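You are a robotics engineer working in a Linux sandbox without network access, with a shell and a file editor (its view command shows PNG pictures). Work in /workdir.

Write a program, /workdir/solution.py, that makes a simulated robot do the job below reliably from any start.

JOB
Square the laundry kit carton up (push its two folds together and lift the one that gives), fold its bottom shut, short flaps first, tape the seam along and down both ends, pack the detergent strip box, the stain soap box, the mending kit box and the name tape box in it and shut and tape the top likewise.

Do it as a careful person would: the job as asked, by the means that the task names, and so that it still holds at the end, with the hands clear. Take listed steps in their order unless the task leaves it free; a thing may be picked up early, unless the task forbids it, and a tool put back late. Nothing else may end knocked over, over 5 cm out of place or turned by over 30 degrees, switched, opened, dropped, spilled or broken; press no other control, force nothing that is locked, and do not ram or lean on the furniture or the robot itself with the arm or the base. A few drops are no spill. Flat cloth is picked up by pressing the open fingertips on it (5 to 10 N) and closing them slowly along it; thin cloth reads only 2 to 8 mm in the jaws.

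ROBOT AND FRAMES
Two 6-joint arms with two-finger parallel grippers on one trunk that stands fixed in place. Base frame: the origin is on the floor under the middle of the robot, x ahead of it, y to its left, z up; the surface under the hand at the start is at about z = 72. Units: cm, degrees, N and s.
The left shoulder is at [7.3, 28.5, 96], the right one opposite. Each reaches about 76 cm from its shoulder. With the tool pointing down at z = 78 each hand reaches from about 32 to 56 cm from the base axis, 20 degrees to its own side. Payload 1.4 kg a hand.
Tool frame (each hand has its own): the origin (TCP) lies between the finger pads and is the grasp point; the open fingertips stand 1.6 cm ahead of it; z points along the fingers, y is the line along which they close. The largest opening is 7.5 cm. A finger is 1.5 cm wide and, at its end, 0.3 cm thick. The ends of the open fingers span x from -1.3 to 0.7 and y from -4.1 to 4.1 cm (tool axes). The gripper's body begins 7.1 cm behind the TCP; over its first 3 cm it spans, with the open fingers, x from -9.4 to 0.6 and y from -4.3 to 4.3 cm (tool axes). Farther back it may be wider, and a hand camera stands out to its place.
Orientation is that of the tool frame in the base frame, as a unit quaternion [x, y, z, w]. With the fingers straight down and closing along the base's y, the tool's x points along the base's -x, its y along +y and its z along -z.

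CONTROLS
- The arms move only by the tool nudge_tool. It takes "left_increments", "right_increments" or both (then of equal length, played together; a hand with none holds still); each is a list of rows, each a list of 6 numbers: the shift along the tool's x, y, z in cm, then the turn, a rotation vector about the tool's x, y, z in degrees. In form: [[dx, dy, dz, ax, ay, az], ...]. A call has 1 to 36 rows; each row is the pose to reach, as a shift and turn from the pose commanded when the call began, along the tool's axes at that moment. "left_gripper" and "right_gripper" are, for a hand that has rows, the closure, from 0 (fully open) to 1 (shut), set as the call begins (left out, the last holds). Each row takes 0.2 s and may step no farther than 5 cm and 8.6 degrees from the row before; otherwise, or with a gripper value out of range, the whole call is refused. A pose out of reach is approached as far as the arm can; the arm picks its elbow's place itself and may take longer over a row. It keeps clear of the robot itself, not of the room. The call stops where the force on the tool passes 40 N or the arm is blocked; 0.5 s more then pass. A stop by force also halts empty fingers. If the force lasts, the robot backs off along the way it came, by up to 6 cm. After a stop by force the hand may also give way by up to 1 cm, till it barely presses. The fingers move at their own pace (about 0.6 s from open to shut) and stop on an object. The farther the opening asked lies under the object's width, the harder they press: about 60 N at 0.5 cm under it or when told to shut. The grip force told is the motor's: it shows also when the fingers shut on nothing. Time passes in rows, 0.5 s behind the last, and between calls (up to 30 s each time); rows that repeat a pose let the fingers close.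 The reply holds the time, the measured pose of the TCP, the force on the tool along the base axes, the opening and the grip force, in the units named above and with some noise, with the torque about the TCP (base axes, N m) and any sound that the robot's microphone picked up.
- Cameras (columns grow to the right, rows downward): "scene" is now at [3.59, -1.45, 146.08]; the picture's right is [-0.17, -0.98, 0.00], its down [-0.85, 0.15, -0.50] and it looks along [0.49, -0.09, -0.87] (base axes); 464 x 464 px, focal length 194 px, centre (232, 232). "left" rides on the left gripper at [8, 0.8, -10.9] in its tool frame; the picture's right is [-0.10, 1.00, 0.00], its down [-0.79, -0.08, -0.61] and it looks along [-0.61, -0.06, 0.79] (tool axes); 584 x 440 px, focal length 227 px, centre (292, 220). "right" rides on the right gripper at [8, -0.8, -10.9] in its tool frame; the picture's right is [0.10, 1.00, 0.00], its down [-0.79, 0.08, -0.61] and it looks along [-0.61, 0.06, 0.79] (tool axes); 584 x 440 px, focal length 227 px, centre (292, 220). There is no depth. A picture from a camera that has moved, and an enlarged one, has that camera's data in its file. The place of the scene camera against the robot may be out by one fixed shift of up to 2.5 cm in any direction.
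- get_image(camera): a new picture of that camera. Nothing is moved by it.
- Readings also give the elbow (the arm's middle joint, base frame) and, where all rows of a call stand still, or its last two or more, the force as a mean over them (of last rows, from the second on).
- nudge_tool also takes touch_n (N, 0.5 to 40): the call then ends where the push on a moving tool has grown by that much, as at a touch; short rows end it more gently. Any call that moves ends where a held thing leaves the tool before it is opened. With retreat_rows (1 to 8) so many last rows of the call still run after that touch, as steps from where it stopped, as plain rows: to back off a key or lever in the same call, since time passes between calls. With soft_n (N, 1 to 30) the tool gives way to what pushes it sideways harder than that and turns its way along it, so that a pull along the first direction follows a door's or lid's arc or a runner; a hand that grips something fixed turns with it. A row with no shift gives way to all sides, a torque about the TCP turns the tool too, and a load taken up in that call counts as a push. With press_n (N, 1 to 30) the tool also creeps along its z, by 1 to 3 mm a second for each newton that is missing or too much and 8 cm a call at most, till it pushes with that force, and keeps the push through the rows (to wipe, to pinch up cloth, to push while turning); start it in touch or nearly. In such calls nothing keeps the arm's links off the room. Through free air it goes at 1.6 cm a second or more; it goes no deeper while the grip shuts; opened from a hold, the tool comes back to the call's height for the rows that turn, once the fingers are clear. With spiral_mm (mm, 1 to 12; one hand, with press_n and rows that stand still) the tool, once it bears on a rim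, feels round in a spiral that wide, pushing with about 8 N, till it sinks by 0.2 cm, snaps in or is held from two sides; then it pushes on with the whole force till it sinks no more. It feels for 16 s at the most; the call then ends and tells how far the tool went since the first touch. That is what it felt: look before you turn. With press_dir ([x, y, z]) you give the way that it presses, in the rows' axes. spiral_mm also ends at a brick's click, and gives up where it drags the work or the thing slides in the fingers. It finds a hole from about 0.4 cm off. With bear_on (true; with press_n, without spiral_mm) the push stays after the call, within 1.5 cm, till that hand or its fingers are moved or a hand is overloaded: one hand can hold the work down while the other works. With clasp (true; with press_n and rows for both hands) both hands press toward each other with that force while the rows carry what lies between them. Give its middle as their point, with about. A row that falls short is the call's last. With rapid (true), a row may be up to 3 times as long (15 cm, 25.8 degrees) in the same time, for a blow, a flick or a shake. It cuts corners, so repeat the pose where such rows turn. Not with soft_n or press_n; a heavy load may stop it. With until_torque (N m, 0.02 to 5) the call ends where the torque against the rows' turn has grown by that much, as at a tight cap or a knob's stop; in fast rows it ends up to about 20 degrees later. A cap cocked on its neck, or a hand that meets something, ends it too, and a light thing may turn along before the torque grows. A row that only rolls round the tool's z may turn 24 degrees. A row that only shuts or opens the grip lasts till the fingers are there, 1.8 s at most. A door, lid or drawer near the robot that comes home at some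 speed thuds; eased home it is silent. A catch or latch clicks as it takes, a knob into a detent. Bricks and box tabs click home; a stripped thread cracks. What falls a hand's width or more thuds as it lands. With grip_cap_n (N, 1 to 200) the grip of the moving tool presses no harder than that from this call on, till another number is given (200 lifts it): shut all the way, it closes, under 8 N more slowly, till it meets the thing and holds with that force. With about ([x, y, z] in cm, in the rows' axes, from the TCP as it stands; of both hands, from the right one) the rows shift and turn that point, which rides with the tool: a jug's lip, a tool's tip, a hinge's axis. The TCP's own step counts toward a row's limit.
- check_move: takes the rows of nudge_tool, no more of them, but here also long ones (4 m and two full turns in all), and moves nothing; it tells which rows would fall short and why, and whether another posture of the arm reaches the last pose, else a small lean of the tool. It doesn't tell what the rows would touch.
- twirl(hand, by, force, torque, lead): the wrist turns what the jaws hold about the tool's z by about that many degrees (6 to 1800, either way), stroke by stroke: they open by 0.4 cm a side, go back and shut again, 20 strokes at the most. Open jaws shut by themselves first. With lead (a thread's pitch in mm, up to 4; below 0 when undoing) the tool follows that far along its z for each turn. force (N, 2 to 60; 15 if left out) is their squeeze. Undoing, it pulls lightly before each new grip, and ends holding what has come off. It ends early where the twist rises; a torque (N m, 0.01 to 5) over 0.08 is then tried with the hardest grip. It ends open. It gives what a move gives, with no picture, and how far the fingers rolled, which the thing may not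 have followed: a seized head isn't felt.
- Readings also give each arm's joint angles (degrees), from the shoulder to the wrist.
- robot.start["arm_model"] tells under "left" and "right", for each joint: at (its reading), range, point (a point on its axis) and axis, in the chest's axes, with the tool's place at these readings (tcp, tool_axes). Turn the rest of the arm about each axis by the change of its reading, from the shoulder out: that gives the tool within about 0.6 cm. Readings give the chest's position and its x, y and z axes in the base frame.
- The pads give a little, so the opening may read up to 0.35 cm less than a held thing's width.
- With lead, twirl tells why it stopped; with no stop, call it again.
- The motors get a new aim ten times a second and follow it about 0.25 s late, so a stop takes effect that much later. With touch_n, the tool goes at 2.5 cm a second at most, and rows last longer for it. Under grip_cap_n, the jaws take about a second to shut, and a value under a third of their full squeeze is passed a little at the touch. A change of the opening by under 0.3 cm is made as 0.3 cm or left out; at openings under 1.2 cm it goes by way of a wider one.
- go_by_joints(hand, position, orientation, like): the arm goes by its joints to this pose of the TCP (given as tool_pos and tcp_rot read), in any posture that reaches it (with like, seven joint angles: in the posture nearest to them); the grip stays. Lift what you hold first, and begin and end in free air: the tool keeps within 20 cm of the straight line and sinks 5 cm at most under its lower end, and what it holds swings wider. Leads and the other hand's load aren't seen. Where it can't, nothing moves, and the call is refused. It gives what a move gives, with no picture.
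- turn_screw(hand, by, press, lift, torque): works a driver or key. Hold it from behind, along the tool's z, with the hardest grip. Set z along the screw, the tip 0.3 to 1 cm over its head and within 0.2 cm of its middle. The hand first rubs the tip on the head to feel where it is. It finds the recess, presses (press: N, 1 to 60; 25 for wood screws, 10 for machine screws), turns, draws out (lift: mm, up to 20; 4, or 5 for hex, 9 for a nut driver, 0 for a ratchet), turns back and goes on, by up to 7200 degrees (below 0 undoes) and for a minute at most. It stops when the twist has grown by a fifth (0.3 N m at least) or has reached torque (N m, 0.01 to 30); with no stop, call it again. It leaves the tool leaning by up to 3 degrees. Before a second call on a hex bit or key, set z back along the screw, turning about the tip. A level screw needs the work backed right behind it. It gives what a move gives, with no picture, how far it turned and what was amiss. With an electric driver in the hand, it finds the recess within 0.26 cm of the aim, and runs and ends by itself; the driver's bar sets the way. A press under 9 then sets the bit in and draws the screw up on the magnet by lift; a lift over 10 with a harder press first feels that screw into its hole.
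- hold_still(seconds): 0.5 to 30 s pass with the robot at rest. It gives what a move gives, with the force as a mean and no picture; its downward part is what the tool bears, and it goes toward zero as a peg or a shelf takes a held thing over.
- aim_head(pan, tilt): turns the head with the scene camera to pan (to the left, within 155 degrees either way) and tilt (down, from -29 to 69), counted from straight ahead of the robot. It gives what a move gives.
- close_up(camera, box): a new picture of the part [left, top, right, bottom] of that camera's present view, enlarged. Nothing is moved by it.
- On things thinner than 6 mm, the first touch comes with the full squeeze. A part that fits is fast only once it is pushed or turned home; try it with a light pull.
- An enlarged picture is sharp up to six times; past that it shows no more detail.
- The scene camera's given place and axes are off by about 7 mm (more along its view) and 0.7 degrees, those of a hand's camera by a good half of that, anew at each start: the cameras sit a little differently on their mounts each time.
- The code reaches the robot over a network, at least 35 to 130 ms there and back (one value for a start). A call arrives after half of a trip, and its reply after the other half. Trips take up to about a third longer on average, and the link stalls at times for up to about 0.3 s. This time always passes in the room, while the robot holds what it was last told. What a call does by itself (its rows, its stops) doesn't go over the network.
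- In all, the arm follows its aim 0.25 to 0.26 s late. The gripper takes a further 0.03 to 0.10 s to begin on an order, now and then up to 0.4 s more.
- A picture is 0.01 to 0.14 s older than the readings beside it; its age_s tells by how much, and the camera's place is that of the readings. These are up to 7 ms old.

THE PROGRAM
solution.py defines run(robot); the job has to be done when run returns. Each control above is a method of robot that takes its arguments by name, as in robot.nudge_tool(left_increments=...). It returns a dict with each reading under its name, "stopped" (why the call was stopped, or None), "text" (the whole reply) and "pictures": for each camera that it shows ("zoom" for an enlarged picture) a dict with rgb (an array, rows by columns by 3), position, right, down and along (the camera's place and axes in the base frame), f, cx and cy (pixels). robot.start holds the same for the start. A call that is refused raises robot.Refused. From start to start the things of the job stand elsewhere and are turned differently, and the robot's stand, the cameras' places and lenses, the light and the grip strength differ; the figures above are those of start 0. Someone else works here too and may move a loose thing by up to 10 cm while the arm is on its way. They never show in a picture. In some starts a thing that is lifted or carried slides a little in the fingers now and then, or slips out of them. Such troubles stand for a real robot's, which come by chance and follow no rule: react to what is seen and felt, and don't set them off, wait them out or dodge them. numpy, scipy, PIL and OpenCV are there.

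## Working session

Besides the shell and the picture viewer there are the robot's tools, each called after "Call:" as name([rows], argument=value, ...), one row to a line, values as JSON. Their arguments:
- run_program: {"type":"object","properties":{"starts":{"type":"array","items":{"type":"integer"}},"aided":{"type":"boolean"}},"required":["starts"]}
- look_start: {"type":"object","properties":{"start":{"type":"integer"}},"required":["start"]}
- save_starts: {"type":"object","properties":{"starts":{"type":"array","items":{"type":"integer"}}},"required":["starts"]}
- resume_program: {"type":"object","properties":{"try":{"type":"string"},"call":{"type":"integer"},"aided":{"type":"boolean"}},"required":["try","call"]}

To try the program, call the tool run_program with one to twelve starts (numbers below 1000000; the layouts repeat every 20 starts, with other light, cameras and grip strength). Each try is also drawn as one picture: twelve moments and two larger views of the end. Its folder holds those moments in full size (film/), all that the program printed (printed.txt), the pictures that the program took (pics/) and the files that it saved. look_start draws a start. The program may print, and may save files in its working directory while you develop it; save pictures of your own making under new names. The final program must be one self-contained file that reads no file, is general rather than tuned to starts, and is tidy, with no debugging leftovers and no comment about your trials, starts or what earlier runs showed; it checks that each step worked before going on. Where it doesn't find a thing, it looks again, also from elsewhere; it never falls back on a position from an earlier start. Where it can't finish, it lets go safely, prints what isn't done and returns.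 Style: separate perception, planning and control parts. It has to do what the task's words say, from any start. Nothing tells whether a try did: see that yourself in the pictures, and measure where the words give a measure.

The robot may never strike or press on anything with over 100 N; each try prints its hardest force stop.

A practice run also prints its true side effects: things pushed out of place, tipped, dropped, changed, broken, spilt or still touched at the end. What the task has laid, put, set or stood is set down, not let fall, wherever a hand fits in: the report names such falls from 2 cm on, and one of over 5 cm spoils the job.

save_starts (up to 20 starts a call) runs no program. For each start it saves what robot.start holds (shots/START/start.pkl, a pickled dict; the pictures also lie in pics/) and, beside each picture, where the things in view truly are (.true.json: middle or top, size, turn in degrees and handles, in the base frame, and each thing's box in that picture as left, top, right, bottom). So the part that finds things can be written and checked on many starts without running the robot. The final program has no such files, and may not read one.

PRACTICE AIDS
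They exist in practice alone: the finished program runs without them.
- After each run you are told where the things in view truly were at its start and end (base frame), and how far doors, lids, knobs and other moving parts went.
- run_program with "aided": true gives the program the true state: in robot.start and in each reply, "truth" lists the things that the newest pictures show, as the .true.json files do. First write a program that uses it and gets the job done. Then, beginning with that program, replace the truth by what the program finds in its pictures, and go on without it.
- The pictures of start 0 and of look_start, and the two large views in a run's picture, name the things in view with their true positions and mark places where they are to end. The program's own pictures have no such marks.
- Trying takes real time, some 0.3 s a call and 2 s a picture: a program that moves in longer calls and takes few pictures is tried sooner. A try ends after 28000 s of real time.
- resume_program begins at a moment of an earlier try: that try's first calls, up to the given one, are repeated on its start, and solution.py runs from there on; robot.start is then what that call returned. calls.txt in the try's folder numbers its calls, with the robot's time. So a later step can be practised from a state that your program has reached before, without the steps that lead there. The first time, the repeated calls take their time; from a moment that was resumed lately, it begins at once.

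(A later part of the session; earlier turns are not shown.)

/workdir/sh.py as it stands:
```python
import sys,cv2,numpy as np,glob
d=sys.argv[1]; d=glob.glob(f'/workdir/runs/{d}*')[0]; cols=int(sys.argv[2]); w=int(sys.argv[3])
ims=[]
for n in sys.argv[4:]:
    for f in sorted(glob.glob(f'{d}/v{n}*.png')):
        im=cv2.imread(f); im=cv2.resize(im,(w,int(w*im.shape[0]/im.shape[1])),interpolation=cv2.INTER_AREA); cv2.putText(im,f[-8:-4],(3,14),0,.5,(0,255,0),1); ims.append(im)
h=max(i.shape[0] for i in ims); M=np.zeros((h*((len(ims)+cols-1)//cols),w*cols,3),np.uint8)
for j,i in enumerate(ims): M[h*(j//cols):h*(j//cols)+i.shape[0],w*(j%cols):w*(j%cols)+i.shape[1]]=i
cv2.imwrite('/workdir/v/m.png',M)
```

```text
truly, at the start (base frame, cm): laundry kit carton middle [29.7, -7.3, 73.1], turned -92.0 degrees; detergent strip box middle [41.5, 12.1, 74.3], turned -155.0 degrees; laundry kit carton inside top [25.3, -7.2, 80.7], turned -92.0 degrees; stain soap box middle [26.5, 25.6, 74.4], turned -90.0 degrees; mending kit box middle [29.8, 14.7, 74.0], turned -103.0 degrees; name tape box middle [19.8, 24.6, 74.1], turned 100.0 degrees; laundry kit carton left wall middle [29.8, -3.8, 73.7], turned to 2.0 degrees (shut 90.0, open 0.0); laundry kit carton left top flap middle [38.3, -4.1, 73.7], turned to 0.0 degrees (shut 90.0, open 0.0); laundry kit carton front top flap middle [38.6, -7.6, 73.1], turned to 0.0 degrees (shut 90.0, open 0.0); laundry kit carton left bottom flap middle [21.3, -3.5, 73.7], turned to 0.0 degrees (shut 90.0, open 0.0); black work board middle [30.4, -15.9, 72.4], turned -92.0 degrees; laundry kit carton front bottom flap middle [20.8, -7.0, 73.1], turned to 0.0 degrees (shut 90.0, open 0.0); laundry kit carton back wall middle [29.2,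 -22.3, 74.0], turned to 178.0 degrees (shut 90.0, open 0.0); laundry kit carton back top flap middle [38.1, -22.6, 74.0], turned to 0.0 degrees (shut 90.0, open 0.0); laundry kit carton back bottom flap middle [20.4, -22.0, 74.0], turned to 0.0 degrees (shut 90.0, open 0.0); laundry kit carton right wall middle [29.1, -25.8, 73.3], turned to 2.0 degrees (shut 90.0, open 0.0)
truly, at the end (base frame, cm): laundry kit carton middle [34.7, 2.4, 78.1], turned -19.0 degrees; name tape box middle [16.6, 22.5, 74.1], turned 120.0 degrees; laundry kit carton front top flap middle [35.1, 3.6, 86.8], turned to -19.3 degrees (shut 90.0, open 0.0); laundry kit carton right top flap middle [45.0, -9.1, 86.1], turned to -30.4 degrees (shut 90.0, open 0.0); laundry kit carton back top flap middle [30.0, -13.5, 86.8], turned to -19.3 degrees (shut 90.0, open 0.0); laundry kit carton left top flap middle [20.1, -0.8, 86.1], turned to -30.5 degrees (shut 90.0, open 0.0); laundry kit carton left wall middle [22.0, -1.4, 78.1], turned to 87.4 degrees (shut 90.0, open 0.0); laundry kit carton right wall middle [43.2, -8.5, 78.1], turned to 87.4 degrees (shut 90.0, open 0.0); laundry kit carton back wall middle [30.4, -12.3, 78.1], turned to 92.6 degrees (shut 90.0, open 0.0); laundry kit carton left bottom flap middle [25.6, -2.4, 73.5], turned to 90.0 degrees (shut 90.0, open 0.0); black work board middle [30.4, -15.9, 72.4], turned -92.0 degrees; carton leaflet middle [65.2, -17.9, 85.3], turned -86.0 degrees; laundry kit carton back bottom flap middle [31.7, -8.7, 73.1], turned to 90.3 degrees (shut 90.0, open 0.0); red tape gun middle [28.8, -50.7, 75.8], turned 15.0 degrees
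truly, parts that move: laundry kit carton left wall turns from 90 (shut) to 0 (open) degrees: 2 at the start, 2 to 134.7 on the way, 87.4 at the end; laundry kit carton left top flap turns from 90 (shut) to 0 (open) degrees: 0 at the start, -56.1 to 1.9 on the way, -30.5 at the end; laundry kit carton front top flap turns from 90 (shut) to 0 (open) degrees: 0 at the start, -38.9 to 2.5 on the way, -19.3 at the end; laundry kit carton left bottom flap turns from 90 (shut) to 0 (open) degrees: 0 at the start, 0 to 160.2 on the way, 90 at the end; laundry kit carton front bottom flap turns from 90 (shut) to 0 (open) degrees: 0 at the start, -41.8 to 90.6 on the way, 90.3 at the end; laundry kit carton back wall turns from 90 (shut) to 0 (open) degrees: 178 at the start, 45.3 to 178 on the way, 92.6 at the end; laundry kit carton back top flap turns from 90 (shut) to 0 (open) degrees: 0 at the start, -39 to 5.1 on the way, -19.3 at the end; laundry kit carton back bottom flap turns from 90 (shut) to 0 (open) degrees: 0 at the start, -36.9 to 90.6 on the way, 90.3 at the end
#807 1444s pack 33,-5,78/-18 Lb=90 | 33,-4/-17 90,-32,-19,90,-20 
Stopped: it went wrong too often. Not done: pack the four boxes; fold the top shut; tape the top; put the tape gun back.

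start 42: the program ran to its end; ended at 1071 s after 509 calls; force stops 0; side effects: none; picture: runs/139_start42/film.png
truly, at the start (base frame, cm): laundry kit carton middle [34.8, -2.1, 73.1], turned -90.0 degrees; detergent strip box middle [54.9, 22.7, 74.1], turned 0.0 degrees; laundry kit carton inside top [30.4, -2.0, 80.7], turned -90.0 degrees; stain soap box middle [39.9, 16.8, 74.4], turned -84.0 degrees; mending kit box middle [31.0, 20.5, 74.0], turned -87.0 degrees; name tape box middle [33.1, 32.0, 74.1], turned -91.0 degrees; laundry kit carton front bottom flap middle [25.9, -2.0, 73.1], turned to 0.0 degrees (shut 90.0, open 0.0); laundry kit carton left bottom flap middle [26.3, 1.5, 73.7], turned to 0.0 degrees (shut 90.0, open 0.0); laundry kit carton back bottom flap middle [25.8, -17.0, 74.0], turned to 0.0 degrees (shut 90.0, open 0.0); laundry kit carton left wall middle [34.8, 1.4, 73.7], turned to 2.0 degrees (shut 90.0, open 0.0); black work board middle [35.7, -10.6, 72.4], turned -90.0 degrees; laundry kit carton back wall middle [34.7, -17.1, 74.0], turned to 178.0 degrees (shut 90.0, open 0.0); laundry kit carton right bottom flap middle [26.2, -20.5, 73.3], turned to -0.0 degrees (shut 90.0, open 0.0); laundry kit carton right wall middle [34.7, -20.6, 73.3], turned to 2.0 degrees (shut 90.0, open 0.0); laundry kit carton left top flap middle [43.3, 1.4, 73.7], turned to 0.0 degrees (shut 90.0, open 0.0); laundry kit carton front top flap middle [43.7, -2.1, 73.1], turned to 0.0 degrees (shut 90.0, open 0.0)
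truly, at the end (base frame, cm): laundry kit carton middle [37.6, 3.2, 78.1], turned -25.0 degrees; detergent strip box middle [39.6, -1.8, 75.1], turned -27.0 degrees; laundry kit carton inside top [34.3, -3.7, 73.7], turned -25.0 degrees; stain soap box middle [34.4, -8.1, 75.1], turned -26.0 degrees; mending kit box middle [31.0, 20.4, 74.0], turned -87.0 degrees; name tape box middle [33.1, 32.0, 74.1], turned -91.0 degrees; laundry kit carton front top flap middle [38.2, 4.3, 86.8], turned to -18.1 degrees (shut 90.0, open 0.0); laundry kit carton back top flap middle [30.3, -11.8, 86.8], turned to -20.7 degrees (shut 90.0, open 0.0); laundry kit carton left top flap middle [22.5, 1.9, 86.1], turned to -29.5 degrees (shut 90.0, open 0.0); laundry kit carton right top flap middle [46.3, -9.5, 85.9], turned to -35.2 degrees (shut 90.0, open 0.0); laundry kit carton back wall middle [30.8, -10.6, 78.1], turned to 89.2 degrees (shut 90.0, open 0.0); laundry kit carton right wall middle [44.3, -8.5, 78.1], turned to 90.8 degrees (shut 90.0, open 0.0); laundry kit carton left wall middle [24.1, 1.1, 78.1], turned to 90.8 degrees (shut 90.0, open 0.0); laundry kit carton front bottom flap middle [36.0, -0.2, 73.1], turned to 90.4 degrees (shut 90.0, open 0.0); laundry kit carton back bottom flap middle [32.5, -7.1, 73.1], turned to 90.4 degrees (shut 90.0, open 0.0); laundry kit carton right bottom flap middle [40.9, -6.8, 73.5], turned to 90.6 degrees (shut 90.0, open 0.0)
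truly, parts that move: laundry kit carton front bottom flap turns from 90 (shut) to 0 (open) degrees: 0 at the start, -31.7 to 90.7 on the way, 90.4 at the end; laundry kit carton left bottom flap turns from 90 (shut) to 0 (open) degrees: 0 at the start, 0 to 164.3 on the way, 96.4 at the end; laundry kit carton back bottom flap turns from 90 (shut) to 0 (open) degrees: 0 at the start, -43.7 to 90.8 on the way, 90.4 at the end; laundry kit carton left wall turns from 90 (shut) to 0 (open) degrees: 2 at the start, 2 to 134.5 on the way, 90.8 at the end; laundry kit carton back wall turns from 90 (shut) to 0 (open) degrees: 178 at the start, 45.5 to 178 on the way, 89.2 at the end; laundry kit carton right bottom flap turns from 90 (shut) to 0 (open) degrees: -0 at the start, -0 to 161.2 on the way, 90.6 at the end; laundry kit carton right wall turns from 90 (shut) to 0 (open) degrees: 2 at the start, 2 to 134.5 on the way, 90.8 at the end; laundry kit carton left top flap turns from 90 (shut) to 0 (open) degrees: 0 at the start, -55.5 to 1.4 on the way, -29.5 at the end
#508 1070s pack 34,-4,78/-26 | 36,-4/-26 90,-33,-16,-29,-25 
Stopped: the stain soap box is not found. Not done: pack the four boxes; fold the top shut; tape the top; put the tape gun back.

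start 43: the program ran to its end; ended at 1893 s after 793 calls; force stops 0; side effects: none; picture: runs/139_start43/film.png
truly, at the start (base frame, cm): laundry kit carton middle [38.3, -7.0, 73.1], turned -90.0 degrees; detergent strip box middle [53.9, 16.2, 74.3], turned 46.0 degrees; laundry kit carton inside top [33.8, -6.9, 80.7], turned -90.0 degrees; stain soap box middle [42.5, 17.5, 74.4], turned -93.0 degrees; mending kit box middle [34.5, 15.6, 74.0], turned -87.0 degrees; name tape box middle [32.4, 25.0, 74.1], turned -21.0 degrees; laundry kit carton left bottom flap middle [29.8, -3.4, 73.7], turned to 0.0 degrees (shut 90.0, open 0.0); laundry kit carton front bottom flap middle [29.4, -6.9, 73.1], turned to 0.0 degrees (shut 90.0, open 0.0); laundry kit carton left wall middle [38.3, -3.5, 73.7], turned to 2.0 degrees (shut 90.0, open 0.0); black work board middle [39.2, -15.5, 72.4], turned -90.0 degrees; laundry kit carton back bottom flap middle [29.3, -21.9, 74.0], turned to 0.0 degrees (shut 90.0, open 0.0); laundry kit carton left top flap middle [46.8, -3.5, 73.7], turned to 0.0 degrees (shut 90.0, open 0.0); laundry kit carton back wall middle [38.2, -22.0, 74.0], turned to 178.0 degrees (shut 90.0, open 0.0); laundry kit carton front top flap middle [47.2, -7.0, 73.1], turned to 0.0 degrees (shut 90.0, open 0.0); laundry kit carton back top flap middle [47.1, -22.0, 74.0], turned to 0.0 degrees (shut 90.0, open 0.0); carton leaflet middle [70.5, -18.1, 85.3], turned -97.0 degrees
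truly, at the end (base frame, cm): laundry kit carton middle [30.1, -12.6, 78.1], turned 124.0 degrees; laundry kit carton right top flap middle [32.4, -2.4, 82.8], turned to 90.0 degrees (shut 90.0, open 0.0); laundry kit carton front top flap middle [33.3, -10.5, 83.2], turned to 90.3 degrees (shut 90.0, open 0.0); laundry kit carton right wall middle [30.4, 0.8, 78.1], turned to 91.3 degrees (shut 90.0, open 0.0); laundry kit carton back top flap middle [39.9, -6.5, 83.2], turned to 90.3 degrees (shut 90.0, open 0.0); laundry kit carton left top flap middle [40.8, -14.6, 82.3], turned to 97.6 degrees (shut 90.0, open 0.0); laundry kit carton left wall middle [42.8, -17.8, 78.1], turned to 91.3 degrees (shut 90.0, open 0.0); red tape gun middle [39.2, -48.7, 75.8], turned 0.0 degrees; laundry kit carton back wall middle [43.1, -4.4, 78.1], turned to 88.7 degrees (shut 90.0, open 0.0); black work board middle [39.3, -15.6, 72.4], turned -90.0 degrees
truly, parts that move: laundry kit carton left bottom flap turns from 90 (shut) to 0 (open) degrees: 0 at the start, 0 to 164.8 on the way, 96.7 at the end; laundry kit carton front bottom flap turns from 90 (shut) to 0 (open) degrees: 0 at the start, -32.8 to 90.7 on the way, 90 at the end; laundry kit carton left wall turns from 90 (shut) to 0 (open) degrees: 2 at the start, 2 to 134.6 on the way, 91.3 at the end; laundry kit carton back bottom flap turns from 90 (shut) to 0 (open) degrees: 0 at the start, -39.1 to 90.7 on the way, 90 at the end; laundry kit carton left top flap turns from 90 (shut) to 0 (open) degrees: 0 at the start, -57.8 to 160.8 on the way, 97.6 at the end; laundry kit carton back wall turns from 90 (shut) to 0 (open) degrees: 178 at the start, 45.4 to 178 on the way, 88.7 at the end; laundry kit carton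 front top flap turns from 90 (shut) to 0 (open) degrees: 0 at the start, -38.5 to 90.3 on the way, 90.3 at the end; laundry kit carton back top flap turns from 90 (shut) to 0 (open) degrees: 0 at the start, -35.1 to 90.3 on the way, 90.3 at the end
  width 2.17 [-2. -0.  4.]
#793 1891s finish 37,-8,78/-57 | 37,-9/-57 90,90,90,90,90

start 44: the program ran to its end; ended at 2004 s after 839 calls; force stops 0; side effects: none; picture: runs/139_start44/film.png
truly, at the start (base frame, cm): laundry kit carton middle [39.4, -11.1, 73.1], turned -88.0 degrees; detergent strip box middle [50.8, 8.8, 74.3], turned 100.0 degrees; laundry kit carton inside top [35.0, -11.3, 80.7], turned -88.0 degrees; stain soap box middle [48.2, 23.4, 74.4], turned -94.0 degrees; mending kit box middle [31.5, 13.5, 74.0], turned 153.0 degrees; name tape box middle [29.4, 22.9, 74.1], turned 175.0 degrees; laundry kit carton left bottom flap middle [30.8, -7.9, 73.7], turned to 0.0 degrees (shut 90.0, open 0.0); laundry kit carton left wall middle [39.3, -7.6, 73.7], turned to 2.0 degrees (shut 90.0, open 0.0); laundry kit carton front bottom flap middle [30.5, -11.5, 73.1], turned to 0.0 degrees (shut 90.0, open 0.0); laundry kit carton left top flap middle [47.8, -7.2, 73.7], turned to 0.0 degrees (shut 90.0, open 0.0); laundry kit carton back bottom flap middle [31.2, -26.4, 74.0], turned to 0.0 degrees (shut 90.0, open 0.0); black work board middle [40.8, -19.5, 72.4], turned -88.0 degrees; laundry kit carton front top flap middle [48.3, -10.7, 73.1], turned to 0.0 degrees (shut 90.0, open 0.0); laundry kit carton right bottom flap middle [31.7, -29.9, 73.3], turned to -0.0 degrees (shut 90.0, open 0.0); laundry kit carton back wall middle [40.1, -26.1, 74.0], turned to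 178.0 degrees (shut 90.0, open 0.0); laundry kit carton right wall middle [40.2, -29.6, 73.3], turned to 2.0 degrees (shut 90.0, open 0.0)
truly, at the end (base frame, cm): laundry kit carton middle [33.2, -13.2, 78.1], turned 114.0 degrees; laundry kit carton right top flap middle [37.2, -3.0, 82.8], turned to 90.0 degrees (shut 90.0, open 0.0); laundry kit carton back top flap middle [43.4, -8.0, 83.2], turned to 90.3 degrees (shut 90.0, open 0.0); laundry kit carton right wall middle [35.5, 0.4, 78.1], turned to 87.6 degrees (shut 90.0, open 0.0); laundry kit carton front top flap middle [36.7, -11.7, 83.2], turned to 90.3 degrees (shut 90.0, open 0.0); laundry kit carton back wall middle [46.9, -6.4, 78.1], turned to 92.4 degrees (shut 90.0, open 0.0); laundry kit carton left top flap middle [43.0, -16.7, 82.1], turned to 100.2 degrees (shut 90.0, open 0.0); laundry kit carton left wall middle [44.6, -20.0, 78.1], turned to 87.6 degrees (shut 90.0, open 0.0); black work board middle [40.8, -19.6, 72.4], turned -88.0 degrees; carton leaflet middle [76.1, -16.2, 85.3], turned -82.0 degrees
truly, parts that move: laundry kit carton left bottom flap turns from 90 (shut) to 0 (open) degrees: 0 at the start, 0 to 165.9 on the way, 97.2 at the end; laundry kit carton left wall turns from 90 (shut) to 0 (open) degrees: 2 at the start, 2 to 135 on the way, 87.6 at the end; laundry kit carton front bottom flap turns from 90 (shut) to 0 (open) degrees: 0 at the start, -34.7 to 90.6 on the way, 90 at the end; laundry kit carton left top flap turns from 90 (shut) to 0 (open) degrees: 0 at the start, -56.9 to 165.4 on the way, 100.2 at the end; laundry kit carton back bottom flap turns from 90 (shut) to 0 (open) degrees: 0 at the start, -37.3 to 90.6 on the way, 90 at the end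; laundry kit carton front top flap turns from 90 (shut) to 0 (open) degrees: 0 at the start, -40 to 90.4 on the way, 90.3 at the end; laundry kit carton right bottom flap turns from 90 (shut) to 0 (open) degrees: -0 at the start, -0 to 162.6 on the way, 89.7 at the end; laundry kit carton back wall turns from 90 (shut) to 0 (open) degrees: 178 at the start, 45 to 178 on the way, 92.4 at the end
  width 2.18 [-1.  0.  3.]
#839 2003s finish 40,-10,78/-65 | 39,-10/-66 90,90,90,90,90

start 46: the program ran to its end; ended at 1985 s after 917 calls; force stops 0; side effects: none; picture: runs/139_start46/film.png
truly, at the start (base frame, cm): laundry kit carton middle [35.7, -9.1, 73.1], turned -91.0 degrees; detergent strip box middle [46.7, 16.0, 74.3], turned 88.0 degrees; laundry kit carton inside top [31.2, -9.0, 80.7], turned -91.0 degrees; stain soap box middle [36.3, 22.6, 74.4], turned -13.0 degrees; mending kit box middle [32.1, 13.4, 74.0], turned -88.0 degrees; name tape box middle [35.2, 5.3, 74.1], turned 179.0 degrees; laundry kit carton front bottom flap middle [26.8, -9.0, 73.1], turned to 0.0 degrees (shut 90.0, open 0.0); laundry kit carton left bottom flap middle [27.3, -5.5, 73.7], turned to 0.0 degrees (shut 90.0, open 0.0); laundry kit carton left wall middle [35.8, -5.6, 73.7], turned to 2.0 degrees (shut 90.0, open 0.0); laundry kit carton back bottom flap middle [26.5, -23.9, 74.0], turned to 0.0 degrees (shut 90.0, open 0.0); black work board middle [36.5, -17.6, 72.4], turned -91.0 degrees; laundry kit carton back wall middle [35.4, -24.1, 74.0], turned to 178.0 degrees (shut 90.0, open 0.0); laundry kit carton right bottom flap middle [26.9, -27.5, 73.3], turned to -0.0 degrees (shut 90.0, open 0.0); laundry kit carton left top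 flap middle [44.3, -5.8, 73.7], turned to 0.0 degrees (shut 90.0, open 0.0); laundry kit carton front top flap middle [44.6, -9.3, 73.1], turned to 0.0 degrees (shut 90.0, open 0.0); laundry kit carton right wall middle [35.4, -27.6, 73.3], turned to 2.0 degrees (shut 90.0, open 0.0)
truly, at the end (base frame, cm): laundry kit carton middle [30.7, -14.6, 78.1], turned 121.0 degrees; laundry kit carton right top flap middle [33.5, -4.5, 82.8], turned to 90.0 degrees (shut 90.0, open 0.0); laundry kit carton front top flap middle [33.9, -12.7, 83.2], turned to 90.3 degrees (shut 90.0, open 0.0); laundry kit carton right wall middle [31.6, -1.2, 78.1], turned to 90.8 degrees (shut 90.0, open 0.0); laundry kit carton back top flap middle [40.7, -8.9, 83.2], turned to 90.3 degrees (shut 90.0, open 0.0); laundry kit carton left top flap middle [41.2, -17.1, 82.2], turned to 99.4 degrees (shut 90.0, open 0.0); laundry kit carton back wall middle [44.0, -7.0, 78.1], turned to 89.2 degrees (shut 90.0, open 0.0); black work board middle [36.7, -17.8, 72.4], turned -91.0 degrees; laundry kit carton left wall middle [43.1, -20.4, 78.1], turned to 90.8 degrees (shut 90.0, open 0.0); carton leaflet middle [69.0, -8.7, 85.3], turned -87.0 degrees
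truly, parts that move: laundry kit carton front bottom flap turns from 90 (shut) to 0 (open) degrees: 0 at the start, -34.6 to 90.6 on the way, 90 at the end; laundry kit carton left bottom flap turns from 90 (shut) to 0 (open) degrees: 0 at the start, 0 to 165.6 on the way, 97.3 at the end; laundry kit carton left wall turns from 90 (shut) to 0 (open) degrees: 2 at the start, 2 to 134.5 on the way, 90.8 at the end; laundry kit carton back bottom flap turns from 90 (shut) to 0 (open) degrees: 0 at the start, -39.7 to 90.8 on the way, 90 at the end; laundry kit carton back wall turns from 90 (shut) to 0 (open) degrees: 178 at the start, 45.5 to 178 on the way, 89.2 at the end; laundry kit carton right bottom flap turns from 90 (shut) to 0 (open) degrees: -0 at the start, -0 to 157.6 on the way, 89.7 at the end; laundry kit carton left top flap turns from 90 (shut) to 0 (open) degrees: 0 at the start, -59.4 to 163.8 on the way, 99.4 at the end; laundry kit carton front top flap turns from 90 (shut) to 0 (open) degrees: 0 at the start, -39 to 90.3 on the way, 90.3 at the end
  width 2.19 [-0. -1.  2.]
#917 1984s finish 37,-11,78/-60 | 37,-10/-59 90,90,90,90,90

start 47: the program ran to its end; ended at 1548 s after 751 calls; force stops 0; side effects: none; picture: runs/139_start47/film.png
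truly, at the start (base frame, cm): laundry kit carton middle [34.7, -2.9, 73.1], turned -92.0 degrees; detergent strip box middle [53.7, 18.3, 74.3], turned 18.0 degrees; laundry kit carton inside top [30.3, -2.8, 80.7], turned -92.0 degrees; stain soap box middle [40.4, 17.2, 74.4], turned -65.0 degrees; mending kit box middle [31.5, 19.7, 74.0], turned -89.0 degrees; name tape box middle [24.0, 21.9, 74.1], turned -95.0 degrees; laundry kit carton left wall middle [34.9, 0.6, 73.7], turned to 2.0 degrees (shut 90.0, open 0.0); black work board middle [35.5, -11.5, 72.4], turned -92.0 degrees; laundry kit carton front bottom flap middle [25.9, -2.6, 73.1], turned to 0.0 degrees (shut 90.0, open 0.0); laundry kit carton left bottom flap middle [26.4, 0.9, 73.7], turned to 0.0 degrees (shut 90.0, open 0.0); laundry kit carton back wall middle [34.3, -17.9, 74.0], turned to 178.0 degrees (shut 90.0, open 0.0); laundry kit carton front top flap middle [43.6, -3.2, 73.1], turned to 0.0 degrees (shut 90.0, open 0.0); laundry kit carton left top flap middle [43.4, 0.3, 73.7], turned to 0.0 degrees (shut 90.0, open 0.0); laundry kit carton back bottom flap middle [25.4, -17.6, 74.0], turned to 0.0 degrees (shut 90.0, open 0.0); laundry kit carton back top flap middle [43.2, -18.2, 74.0], turned to 0.0 degrees (shut 90.0, open 0.0); laundry kit carton right wall middle [34.2, -21.4, 73.3], turned to 2.0 degrees (shut 90.0, open 0.0)
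truly, at the end (base frame, cm): laundry kit carton middle [29.2, -13.7, 78.1], turned 124.0 degrees; laundry kit carton right top flap middle [31.6, -3.3, 82.8], turned to 90.0 degrees (shut 90.0, open 0.0); laundry kit carton front top flap middle [32.4, -11.6, 83.2], turned to 90.2 degrees (shut 90.0, open 0.0); laundry kit carton right wall middle [29.5, -0.1, 78.1], turned to 89.6 degrees (shut 90.0, open 0.0); laundry kit carton back top flap middle [38.8, -7.2, 83.2], turned to 90.3 degrees (shut 90.0, open 0.0); laundry kit carton left top flap middle [39.7, -15.6, 82.2], turned to 98.8 degrees (shut 90.0, open 0.0); laundry kit carton back wall middle [42.0, -5.1, 78.1], turned to 90.4 degrees (shut 90.0, open 0.0); black work board middle [35.6, -11.5, 72.4], turned -92.0 degrees; laundry kit carton left wall middle [41.8, -18.7, 78.1], turned to 89.6 degrees (shut 90.0, open 0.0)
truly, parts that move: laundry kit carton left wall turns from 90 (shut) to 0 (open) degrees: 2 at the start, 2 to 134.7 on the way, 89.6 at the end; laundry kit carton front bottom flap turns from 90 (shut) to 0 (open) degrees: 0 at the start, -35.3 to 90.9 on the way, 90 at the end; laundry kit carton left bottom flap turns from 90 (shut) to 0 (open) degrees: 0 at the start, 0 to 165.9 on the way, 97.4 at the end; laundry kit carton back wall turns from 90 (shut) to 0 (open) degrees: 178 at the start, 45.3 to 178 on the way, 90.4 at the end; laundry kit carton front top flap turns from 90 (shut) to 0 (open) degrees: 0 at the start, -41.2 to 90.8 on the way, 90.2 at the end; laundry kit carton left top flap turns from 90 (shut) to 0 (open) degrees: 0 at the start, -59.3 to 163 on the way, 98.8 at the end; laundry kit carton back bottom flap turns from 90 (shut) to 0 (open) degrees: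 0 at the start, -42.3 to 90.9 on the way, 90 at the end; laundry kit carton back top flap turns from 90 (shut) to 0 (open) degrees: 0 at the start, -40.6 to 90.4 on the way, 90.3 at the end
  width 2.23 [-6.  0. 11.]
#751 1547s finish 36,-9,78/-56 | 37,-10/-56 90,90,90,90,90
```

```bash
cd /workdir && ls runs/139_start39; tail -20 runs/139_start39/printed.txt; cat runs/139_start39/log.txt; tail -4 runs/139_start39/calls.txt | cut -c1-250; echo ---20; cat runs/139_start20/log.txt | cut -c1-170
```

```text
calls.txt
film
film.png
log.txt
pics
printed.txt
solution.py
v000l.pkl
v000l.png
v000r.pkl
v000r.png
v000s.pkl
v000s.png
v002r.pkl
v002r.png
v004r.pkl
v004r.png
v006r.pkl
v006r.png
v008r.pkl
v008r.png
v010r.pkl
v010r.png
v012l.pkl
v012l.png
v014l.pkl
v014l.png
v016l.pkl
v016l.png
v018l.pkl
v018l.png
v020l.pkl
v020l.png
v022s.pkl
v022s.png
v023s.pkl
v023s.png
20 47.1 s get_image
21 57.2 s nudge_tool
22 57.3 s close_up
23 57.6 s get_image
---20
#25 62s begin | 28,-27/41 2,0,0,0,0 
  shove carto right 2.8 [ 13.  -12.8   0. ] 6.5 [ 3. 34.  3.] 19.4 15.4
  stroke [-0.   0.  -0.4] [-1.  0.  4.]
[ 0.1 -0.  -0. ] [ 1. -1. -1.]
  bring [-3.4  0.1  0. ] 12 (np.float64(-3.007382131894317), (0, 10, 22), (25, -7))
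  shove carto right 3.2 [ 13.  -12.8   0. ] 4.5 [56. 34. 11.] 16.9 16.0
  stroke [-0.  -0.  -0.4] [-0.  0.  1.]
[-0.   0.1 -0.1] [ 1. -1. -1.]
  bring [-4.9 -0.5  0. ] 20 (np.float64(-2.7965609340221906), (0, 10, 13), (25, -7))
  shove carto right 1.4 [-18.6  -8.9   0. ] 6.5 [ 47.  10. 180.] 16.1 11.6
  stroke [ 0.1 -0.1 -0.8] [0. 1. 3.]
[ 0.1 -0.  -0.2] [ 1. -1. -1.]
  bring [-7.1  0.3  0. ] 38 (np.float64(-1.947935451933402), (0, 0, 13), (0, -7))
  shove carto right 2.6 [-18.6  -3.6   0. ] 2.5 [ 55.  22. 180.] 15.1 14.7
  stroke [ 0.1 -0.1 -0.8] [ 2. -0.  2.]
[ 0.2  0.2 -0.3] [ 0. -1.  1.]
  bring [-8.2  1.1  0. ] 43 (np.float64(-1.2388959070912111), (0, 0, 22), (0, -7))
  shove carto right 0.1 [-18.6   5.4  -0. ] 2.5 [  1.  34. 180.] 15.4 15.1
#89 R p=16.4,-36.9,79.0 c=16.4,-36.9,79.0 F=0,-0,0 Lw=2  STOP ow 8: the arm would meet the robot's body; short by 1.2 cm and q=[-20.  29. 130.  54.  94. -23.]
  stroke [ 0.2 -0.2 -0.5] [ 1.  1. -0.]
[-0.   0.3 -0.3] [ 4. -4.  5.]
#102 R p=14.0,-37.7,76.1 c=14.0,-37.7,76.1 F=1,0,-1 Lw=2  STOP ow 4: the arm would meet the robot's body; short by 1.0 cm and q=[-22.  33. 136.  44.  99. -19.]
  bring [-10.9   2.6   0. ] 42 (np.float64(-1.6782422202157672), (0, 0, 13), (-25, -7))
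  shove carto right 3.9 [ 18.6 -10.7   0. ] 2.5 [45. 10. 45.] 16.9 16.6
  stroke [ 0.1 -0.1 -0.7] [0. 0. 2.]
[-0.  -0.4  0.1] [1. 1. 0.]
  bring [-10.3   0.6   0. ] 36 (np.float64(-3.552169429161852), (0, 0, 13), (12, -7))
  relay mendi right 3.3 (180, 1.3, 0, -8) [ 38. -35.  30.]
  relay deter right 4.9 (0, 0, 12, 0) [ 54. -22.  60.]
#156 338s clear_ | 21,-20/77 2,0,0,0,0 
  folds -3.6 (0, 0, 13) (12, -7)
Stopped: the hands have no room at the folds. Not done: square the carton up; stand it on its top flaps; fold the bottom shut; tape the bottom; turn the carton over; pack
```

```bash
cd /workdir && echo ---41; sed -n '/fill/,$p' runs/139_start41/log.txt | cut -c1-170; echo ---42;  sed -n '/fill/,$p' runs/139_start42/log.txt | cut -c1-170
```

```text
---41
  fill left 33 -4 -22
  pair -1.8 ((60, 38, 0, 0.6), (60, 50, -30, 0.3))
  pair -99.0 ((0, 38, 0, 0.6), (60, 28, 30, 0.9))
  pinch 5.0 3.1 23.0
  pinch 7.8 5.7 22.8
  pair -1.6 ((-60, 28, -30, 0.6), (30, 28, -30, 0.6))
  pinch 5.0 4.2 16.0
  pair 0.3 ((85, 7), (85, 0))
  flared [-32, -19, 90, -19]
a short flap has not stayed flared; trying again
  pair 0.7 ((72, 14), (85, 0))
  flared [-31, -19, 90, -21]
a short flap has not stayed flared; trying again
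  pair 0.8 ((85, 14), (98, 0))
  flared [-32, -19, 90, -20]
#520 1022s open_w 33,-5,78/-18 Bt=-19 Ft=-19 Lt=-31 Rb=96 Rt=-30 | 33,-4/-17 90,-32,-19,90,-20 
  pack deter 0.8 (0, 0, 12, -7)
  confirm detergent strip box 0.72 0.8 [0.8 0. ] 3
  stow [ 0.  12.  18.   2.2] depth 0.2
  inside 6.7 0.0 0.0 0.0
#543 1069s pack 33,-5,78/-18 Rb=90 | 33,-4/-17 90,-32,-19,90,-20 
  pack stain 1.0 (0, -2.6, 0, 0)
  confirm stain soap box 0.61 0.61 [0. 0.] 3
  stow [-2.6  0.  18.   2.2] depth -0.2
  inside 7.1 2.9 0.0 0.0
#565 1113s pack 33,-5,78/-18 | 33,-4/-17 90,-32,-19,90,-20 
  pack mendi 2.5 (180, -1.3, 18, 0)
  confirm mending kit box 0.69 0.74 [0.6 0. ] 3
  stow [-1.3 18.  18.   3.8] depth -0.1
  inside 3.6 2.4 7.2 0.0
#587 1152s pack 33,-5,78/-18 | 33,-4/-17 90,-32,-19,90,-20 
  pack name  -3.0 (0, 1.3, 12, -7)
  shove name  left 2.1 [-3.1  1.7  0. ] 3 [ -4.  34. 180.] 33.2 31.0
  confirm name tape box 0.67 0.7 [0.2 0. ] 3
  stroke [0.  0.  0.3] [0. 0. 0.]
[0. 0. 0.] [-1.  0.  1.]
  pack name  -2.9 (0, 1.3, -6, -7)
  shove name  left 1.0 [-0.6  1.7  0. ] 3 [-18.  45. 180.] 32.2 30.8
  stroke [-0.1  0.1  0.6] [ 1. -0.  0.]
#613 L p=18.3,26.2,73.3 c=18.3,26.2,73.3 F=5,-1,13 Bb=90 Bt=-19 Fb=90 Ft=-19 Lb=90 Lt=-30 Rt=-30  STOP in row 4 (left hand): the force on the tool passed its limit a
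[ 2.3  1.3 -0.4] [ 5. -1. 13.]
  pack name  -3.3 (0, 1.3, -6, -7)
  shove name  left 0.1 [-0.6  1.7  0. ] 3 [-22.  45. 180.] 31.8 30.7
#620 L p=17.5,24.3,79.3 c=17.5,24.3,79.3 F=1,1,-2  STOP ow 5: the arm would meet the robot's body; short by 1.2 cm and q=[ 14.  42. 119.  64.  80.  -7.]
#624 L p=16.7,24.6,80.3 c=16.7,24.6,80.3 F=1,0,0  STOP ow 2: the arm would meet the robot's body; short by 1.0 cm and q=[ 14.  38. 122.  64.  80. -10.]
#626 L p=16.7,24.5,80.4 c=16.7,24.5,80.4 F=1,0,-1  STOP ow 1: the arm would meet the robot's body; short by 1.1 cm and q=[ 14.  38. 122.  64.  79. -10.]
#629 L p=16.9,24.4,79.3 c=16.9,24.4,79.3 F=-1,0,0  STOP ow 4: the arm would meet the robot's body; short by 0.4 cm and q=[ 14.  39. 122.  62.  79. -11.]
#633 L p=16.7,24.5,81.0 c=16.7,24.5,81.0 F=-0,-0,1  STOP ow 2: the arm would meet the robot's body; short by 1.6 cm and q=[ 15.  37. 122.  65.  79. -12.]
#635 L p=16.7,24.5,81.0 c=16.7,24.5,81.0 F=-0,1,1  STOP ow 1: the arm would meet the robot's body; short by 1.4 cm and q=[ 15.  37. 122.  65.  79. -12.]
the left arm is blocked; trying again
  pack name  -3.5 (0, 1.3, -6, -7)
  shove name  left 0.1 [-0.6  1.7  0. ] 3 [-22.  45. 180.] 32.1 30.8
#650 L p=17.8,24.2,79.4 c=17.8,24.2,79.4 F=0,1,0  STOP ow 2: the arm would meet the robot's body; short by 1.4 cm and q=[ 14.  39. 120.  62.  78. -13.]
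#654 L p=16.7,24.7,79.9 c=16.7,24.7,79.9 F=0,0,1  STOP ow 2: the arm would meet the robot's body; short by 0.6 cm and q=[ 14.  39. 122.  63.  79. -12.]
#658 L p=16.7,24.7,82.6 c=16.7,24.7,82.6 F=1,-1,0  STOP ow 1: the arm would meet the robot's body; short by 1.1 cm and q=[ 14.  34. 122.  68.  80. -12.]
#662 L p=16.7,24.6,80.0 c=16.7,24.6,80.0 F=-0,0,1  STOP ow 4: the arm would meet the robot's body; short by 0.8 cm and q=[ 15.  38. 122.  63.  80. -11.]
the left arm is blocked; trying again
  pack name  -3.4 (0, 1.3, -6, -7)
  shove name  left 0.2 [0.  1.7 0. ] 3 [-24.  45. 180.] 31.9 31.6
#676 L p=17.9,24.0,79.3 c=17.9,24.0,79.3 F=-0,-1,1  STOP ow 2: the arm would meet the robot's body; short by 1.3 cm and q=[ 15.  40. 120.  63.  78. -14.]
#680 L p=16.8,24.1,79.7 c=16.8,24.1,79.7 F=-1,0,1  STOP ow 2: the arm would meet the robot's body; short by 0.3 cm and q=[ 16.  39. 121.  63.  78. -13.]
#684 L p=16.7,24.1,80.2 c=16.7,24.1,80.2 F=0,-1,0  STOP ow 2: the arm would meet the robot's body; short by 0.7 cm and q=[ 16.  38. 122.  64.  78. -12.]
#686 L p=16.6,24.1,80.2 c=16.6,24.1,80.2 F=0,1,0  STOP ow 1: the arm would meet the robot's body; short by 1.4 cm and q=[ 16.  38. 122.  64.  79. -12.]
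  stroke [ 0.1 -0.1  0.5] [ 1.  0. -0.]
#696 L p=17.8,25.1,73.4 c=17.8,25.1,73.4 F=4,-2,16  STOP in row 4 (left hand): the force on the tool passed its limit a
[ 2.2  1.6 -0.3] [ 4. -2. 16.]
  pack name  -5.2 (0, 0, 12, 0)
  shove name  left 0.1 [0.  1.7 0. ] 3 [ 17.  45. 180.] 32.1 31.7
#703 L p=17.0,22.9,79.6 c=17.0,22.9,79.6 F=2,-1,-0  STOP ow 7: the arm would meet the robot's body; short by 0.5 cm and q=[ 13.  40. 121.  63.  80.  17.]
#707 L p=16.7,23.0,81.4 c=16.7,23.0,81.4 F=1,0,0  STOP ow 2: the arm would meet the robot's body; short by 2.1 cm and q=[ 13.  37. 122.  66.  80.  20.]
#709 L p=16.7,22.9,81.7 c=16.7,22.9,81.7 F=1,-1,-2  STOP ow 1: the arm would meet the robot's body; short by 0.9 cm and q=[ 13.  36. 122.  66.  80.  20.]
#712 L p=16.7,23.2,79.8 c=16.7,23.2,79.8 F=-1,0,1  STOP ow 4: the arm would meet the robot's body; short by 0.9 cm and q=[ 12.  38. 124.  62.  81.  24.]
#714 L p=16.7,23.1,80.9 c=16.7,23.1,80.9 F=0,-0,-1  STOP ow 2: the arm would meet the robot's body; short by 1.7 cm and q=[ 12.  35. 124.  64.  81.  24.]
#717 L p=16.7,23.1,79.5 c=16.7,23.1,79.5 F=-0,-0,1  STOP ow 4: the arm would meet the robot's body; short by 0.8 cm and q=[ 12.  39. 123.  62.  81.  25.]
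#719 L p=16.8,23.2,82.1 c=16.8,23.2,82.1 F=-0,-0,-1  STOP ow 2: the arm would meet the robot's body; short by 0.3 cm and q=[ 12.  33. 123.  67.  81.  25.]
the left arm is blocked; trying again
  pack name  -5.2 (0, 0, 12, 0)
  shove name  left 0.1 [0.  1.7 0. ] 3 [ 16.  45. 180.] 32.0 31.7
#734 L p=17.1,23.3,79.5 c=17.1,23.3,79.5 F=0,-0,1  STOP ow 7: the arm would meet the robot's body; short by 0.5 cm and q=[ 12.  38. 123.  61.  80.  15.]
#738 L p=16.6,23.2,81.7 c=16.6,23.2,81.7 F=0,0,-1  STOP ow 1: the arm would meet the robot's body; short by 0.5 cm and q=[ 12.  34. 123.  65.  80.  19.]
#742 L p=16.7,23.2,84.5 c=16.7,23.2,84.5 F=0,1,0  STOP ow 1: the arm would meet the robot's body; short by 2.5 cm and q=[ 12.  29. 122.  71.  80.  19.]
#746 L p=16.7,23.2,85.0 c=16.7,23.2,85.0 F=-0,-0,0  STOP ow 2: the arm would meet the robot's body; short by 1.4 cm and q=[ 12.  29. 122.  72.  81.  21.]
the left arm is blocked; trying again
  pack name  -5.1 (0, 0, 18, 0)
  shove name  left -0.4 [0.  1.7 0. ] 3 [ 17.  34. 180.] 32.1 31.7
#760 L p=17.1,23.2,79.6 c=17.1,23.2,79.6 F=2,-0,-0  STOP ow 8: the arm would meet the robot's body; short by 0.6 cm and q=[ 13.  30. 129.  56.  81.  17.]
#764 L p=16.8,23.2,82.0 c=16.8,23.2,82.0 F=0,-0,1  STOP ow 1: the arm would meet the robot's body; short by 0.8 cm and q=[ 13.  24. 129.  60.  81.  20.]
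#766 L p=16.8,23.2,82.1 c=16.8,23.2,82.1 F=-0,1,-1  STOP ow 1: the arm would meet the robot's body; short by 1.3 cm and q=[ 13.  24. 129.  60.  81.  20.]
#769 L p=16.8,23.0,79.8 c=16.8,23.0,79.8 F=-0,-0,0  STOP ow 3: the arm would meet the robot's body; short by 1.1 cm and q=[ 13.  27. 131.  54.  82.  27.]
#773 L p=16.8,23.1,82.7 c=16.8,23.1,82.7 F=-0,-0,1  STOP ow 1: the arm would meet the robot's body; short by 1.5 cm and q=[ 12.  21. 130.  61.  82.  26.]
#775 L p=16.8,23.1,84.6 c=16.8,23.1,84.6 F=0,-0,-1  STOP ow 2: the arm would meet the robot's body; short by 0.9 cm and q=[ 12.  18. 129.  66.  82.  26.]
the left arm is blocked; trying again
  pack name  -5.1 (0, 0, 18, 0)
  shove name  left -0.3 [-0.6  1.7  0. ] 3 [ 18.  45. 180.] 32.1 31.2
#790 L p=17.1,23.7,79.6 c=17.1,23.7,79.6 F=-1,0,-0  STOP ow 7: the arm would meet the robot's body; short by 0.7 cm and q=[ 11.  38. 123.  61.  81.  15.]
#794 L p=16.7,23.6,82.1 c=16.7,23.6,82.1 F=-0,1,1  STOP ow 1: the arm would meet the robot's body; short by 1.1 cm and q=[ 11.  33. 123.  66.  81.  17.]
#796 L p=16.8,23.6,84.2 c=16.8,23.6,84.2 F=-0,0,-0  STOP ow 2: the arm would meet the robot's body; short by 0.6 cm and q=[ 11.  29. 123.  70.  81.  17.]
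#799 L p=16.7,23.0,79.8 c=16.7,23.0,79.8 F=-0,0,0  STOP ow 4: the arm would meet the robot's body; short by 1.5 cm and q=[ 11.  36. 125.  61.  80.  25.]
#801 L p=16.8,23.0,82.4 c=16.8,23.0,82.4 F=1,1,0  STOP ow 2: the arm would meet the robot's body; short by 0.4 cm and q=[ 11.  31. 124.  66.  80.  25.]
#804 L p=16.6,23.6,79.7 c=16.6,23.6,79.7 F=-0,-0,0  STOP ow 4: the arm would meet the robot's body; short by 1.0 cm and q=[ 10.  38. 124.  62.  82.  25.]
#806 L p=16.6,23.7,79.7 c=16.6,23.7,79.7 F=1,0,-1  STOP ow 1: the arm would meet the robot's body; short by 1.4 cm and q=[ 10.  38. 124.  62.  82.  25.]
the left arm is blocked; trying again
#807 1444s pack 33,-5,78/-18 Lb=90 | 33,-4/-17 90,-32,-19,90,-20 
Stopped: it went wrong too often. Not done: pack the four boxes; fold the top shut; tape the top; put the tape gun back.
---42
  fill left 36 -2 -22
  pair 0.5 ((60, 28, 0, 0.9), (60, 50, -30, 0.3))
  pair -99.0 ((0, 38, 0, 0.6), (60, 28, 0, 0.9))
  confirm carton 0.6 0.6 [0. 0.] 3
  pinch 5.0 4.8 22.8
  flared [-33, -16, -29, -25]
#419 905s open_w 34,-3,78/-29 Bt=-21 Ft=-18 Lb=97 Lt=-30 Rt=-36 | 36,-3/-29 90,-33,-16,-29,-25 
  fit deterg 0.44 2 1
  fit deterg 0.25 2 0
  pack deter 0.6 (0, -2.6, 18, 0)
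  confirm carton 0.7 0.7 [0. 0.] 3
  stow [-2.6 12.  13.   3.8] depth 6.3
something in the carton is in the way of the detergent strip box; trying again
  pack deter 0.9 (0, 0, 30, 0)
  confirm detergent strip box 0.7 0.78 [0.2 8.3] 3
  stow [ 0.  18.  18.   3.8] depth 0.3
#469 L p=40.0,-3.5,84.3 c=40.0,-3.5,84.3 F=-1,-0,-0 w=6.48 Bb=90 Bt=-21 Fb=90 Ft=-18 Lt=-30 Rb=92 Rt=-35  STOP ow 6: the arm would meet the other arm; short by 0.5 cm and
  inside 4.5 0.0 3.9 0.0
#472 996s pack 34,-4,78/-26 Rb=92 | 36,-4/-26 90,-33,-16,-29,-25 
  fit stain  0.4 2 1
  fit stain  0.33 2 0
  pack stain 1.4 (0, 0, 12, 0)
  confirm stain soap box 0.12 0.0 [16.8  6.5] 3
  confirm carton 0.73 0.73 [0. 0.] 3
  stow [ 0.  12.  18.   2.2] depth 0.5
  inside 4.1 0.0 5.4 0.0
  fit stain  0.48 2 2
  fit stain  0.5 2 1
  fit stain  0.21 2 0
  fit stain  0.0 4 2
  fit stain  0.0 4 1
  fit stain  0.0 4 0
  fit stain  0.0 4 2
  fit stain  0.0 4 1
  fit stain  0.0 4 0
  fit stain  0.0 4 2
  fit stain  0.0 4 1
  fit stain  0.0 4 0
  inside 4.1 0.0 7.0 0.0
#508 1070s pack 34,-4,78/-26 | 36,-4/-26 90,-33,-16,-29,-25 
Stopped: the stain soap box is not found. Not done: pack the four boxes; fold the top shut; tape the top; put the tape gun back.
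```

```bash
cd /workdir && for d in runs/139_*; do echo $d $(stat -c %y $d/film.png | cut -c12-19) $(tail -1 $d/calls.txt | cut -c1-20); done; nproc; cat runs/139_start39/calls.txt | head -30 | cut -c1-60; ls -la runs/139_start39 | head -12; python3 sh.py 139_start42 4 500 $(ls runs/139_start42/v4[0-9][0-9]*.png | sed 's/.*\/v//; s/.png//' | sed -n '4,19p' | tr '\n' ' ')
```

```text
runs/139_start20 00:00:00 156 349.9 s nudge_to
runs/139_start29 00:00:00 1176 2537.3 s get_im
runs/139_start30 00:00:00 1990 4522.7 s nudge_
runs/139_start31 00:00:00 924 1841.2 s get_ima
runs/139_start33 00:00:00 803 1892.5 s get_ima
runs/139_start39 00:00:00 23 57.6 s get_image
runs/139_start41 00:00:00 808 1444.3 s nudge_t
runs/139_start42 00:00:00 509 1071.1 s nudge_t
runs/139_start43 00:00:00 791 1892.6 s get_ima
runs/139_start44 00:00:00 836 2003.8 s get_ima
runs/139_start46 00:00:00 917 1984.9 s get_ima
runs/139_start47 00:00:00 751 1547.5 s get_ima
2
1 7.4 s nudge_tool
2 7.5 s get_image
3 12.7 s nudge_tool
4 12.8 s get_image
5 16.8 s nudge_tool
6 16.9 s get_image
7 24.0 s nudge_tool
8 24.1 s get_image
9 29.0 s nudge_tool
10 29.1 s get_image
11 33.6 s nudge_tool
12 33.7 s get_image
13 35.9 s nudge_tool
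14 36.0 s get_image
15 39.3 s nudge_tool
16 39.4 s get_image
17 43.7 s nudge_tool
18 43.8 s get_image
19 47.0 s nudge_tool
20 47.1 s get_image
21 57.2 s nudge_tool
22 57.3 s close_up
23 57.6 s get_image
total 7380
drwxr-xr-x   4 agent agent    4096 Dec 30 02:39 .
drwxr-xr-x 227 agent agent   12288 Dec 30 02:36 ..
-rw-r--r--   1 agent agent     459 Jan  1  1970 calls.txt
drwxr-xr-x   2 agent agent    4096 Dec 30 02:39 film
-rw-r--r--   1 agent agent 1113187 Jan  1  1970 film.png
-rw-r--r--   1 agent agent       0 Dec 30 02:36 log.txt
drwxr-xr-x   2 agent agent    4096 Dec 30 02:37 pics
-rw-r--r--   1 agent agent       0 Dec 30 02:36 printed.txt
-rw-r--r--   1 agent agent  171129 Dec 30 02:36 solution.py
-rw-r--r--   1 agent agent   32941 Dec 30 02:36 v000l.pkl
-rw-r--r--   1 agent agent  346781 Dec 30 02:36 v000l.png
```

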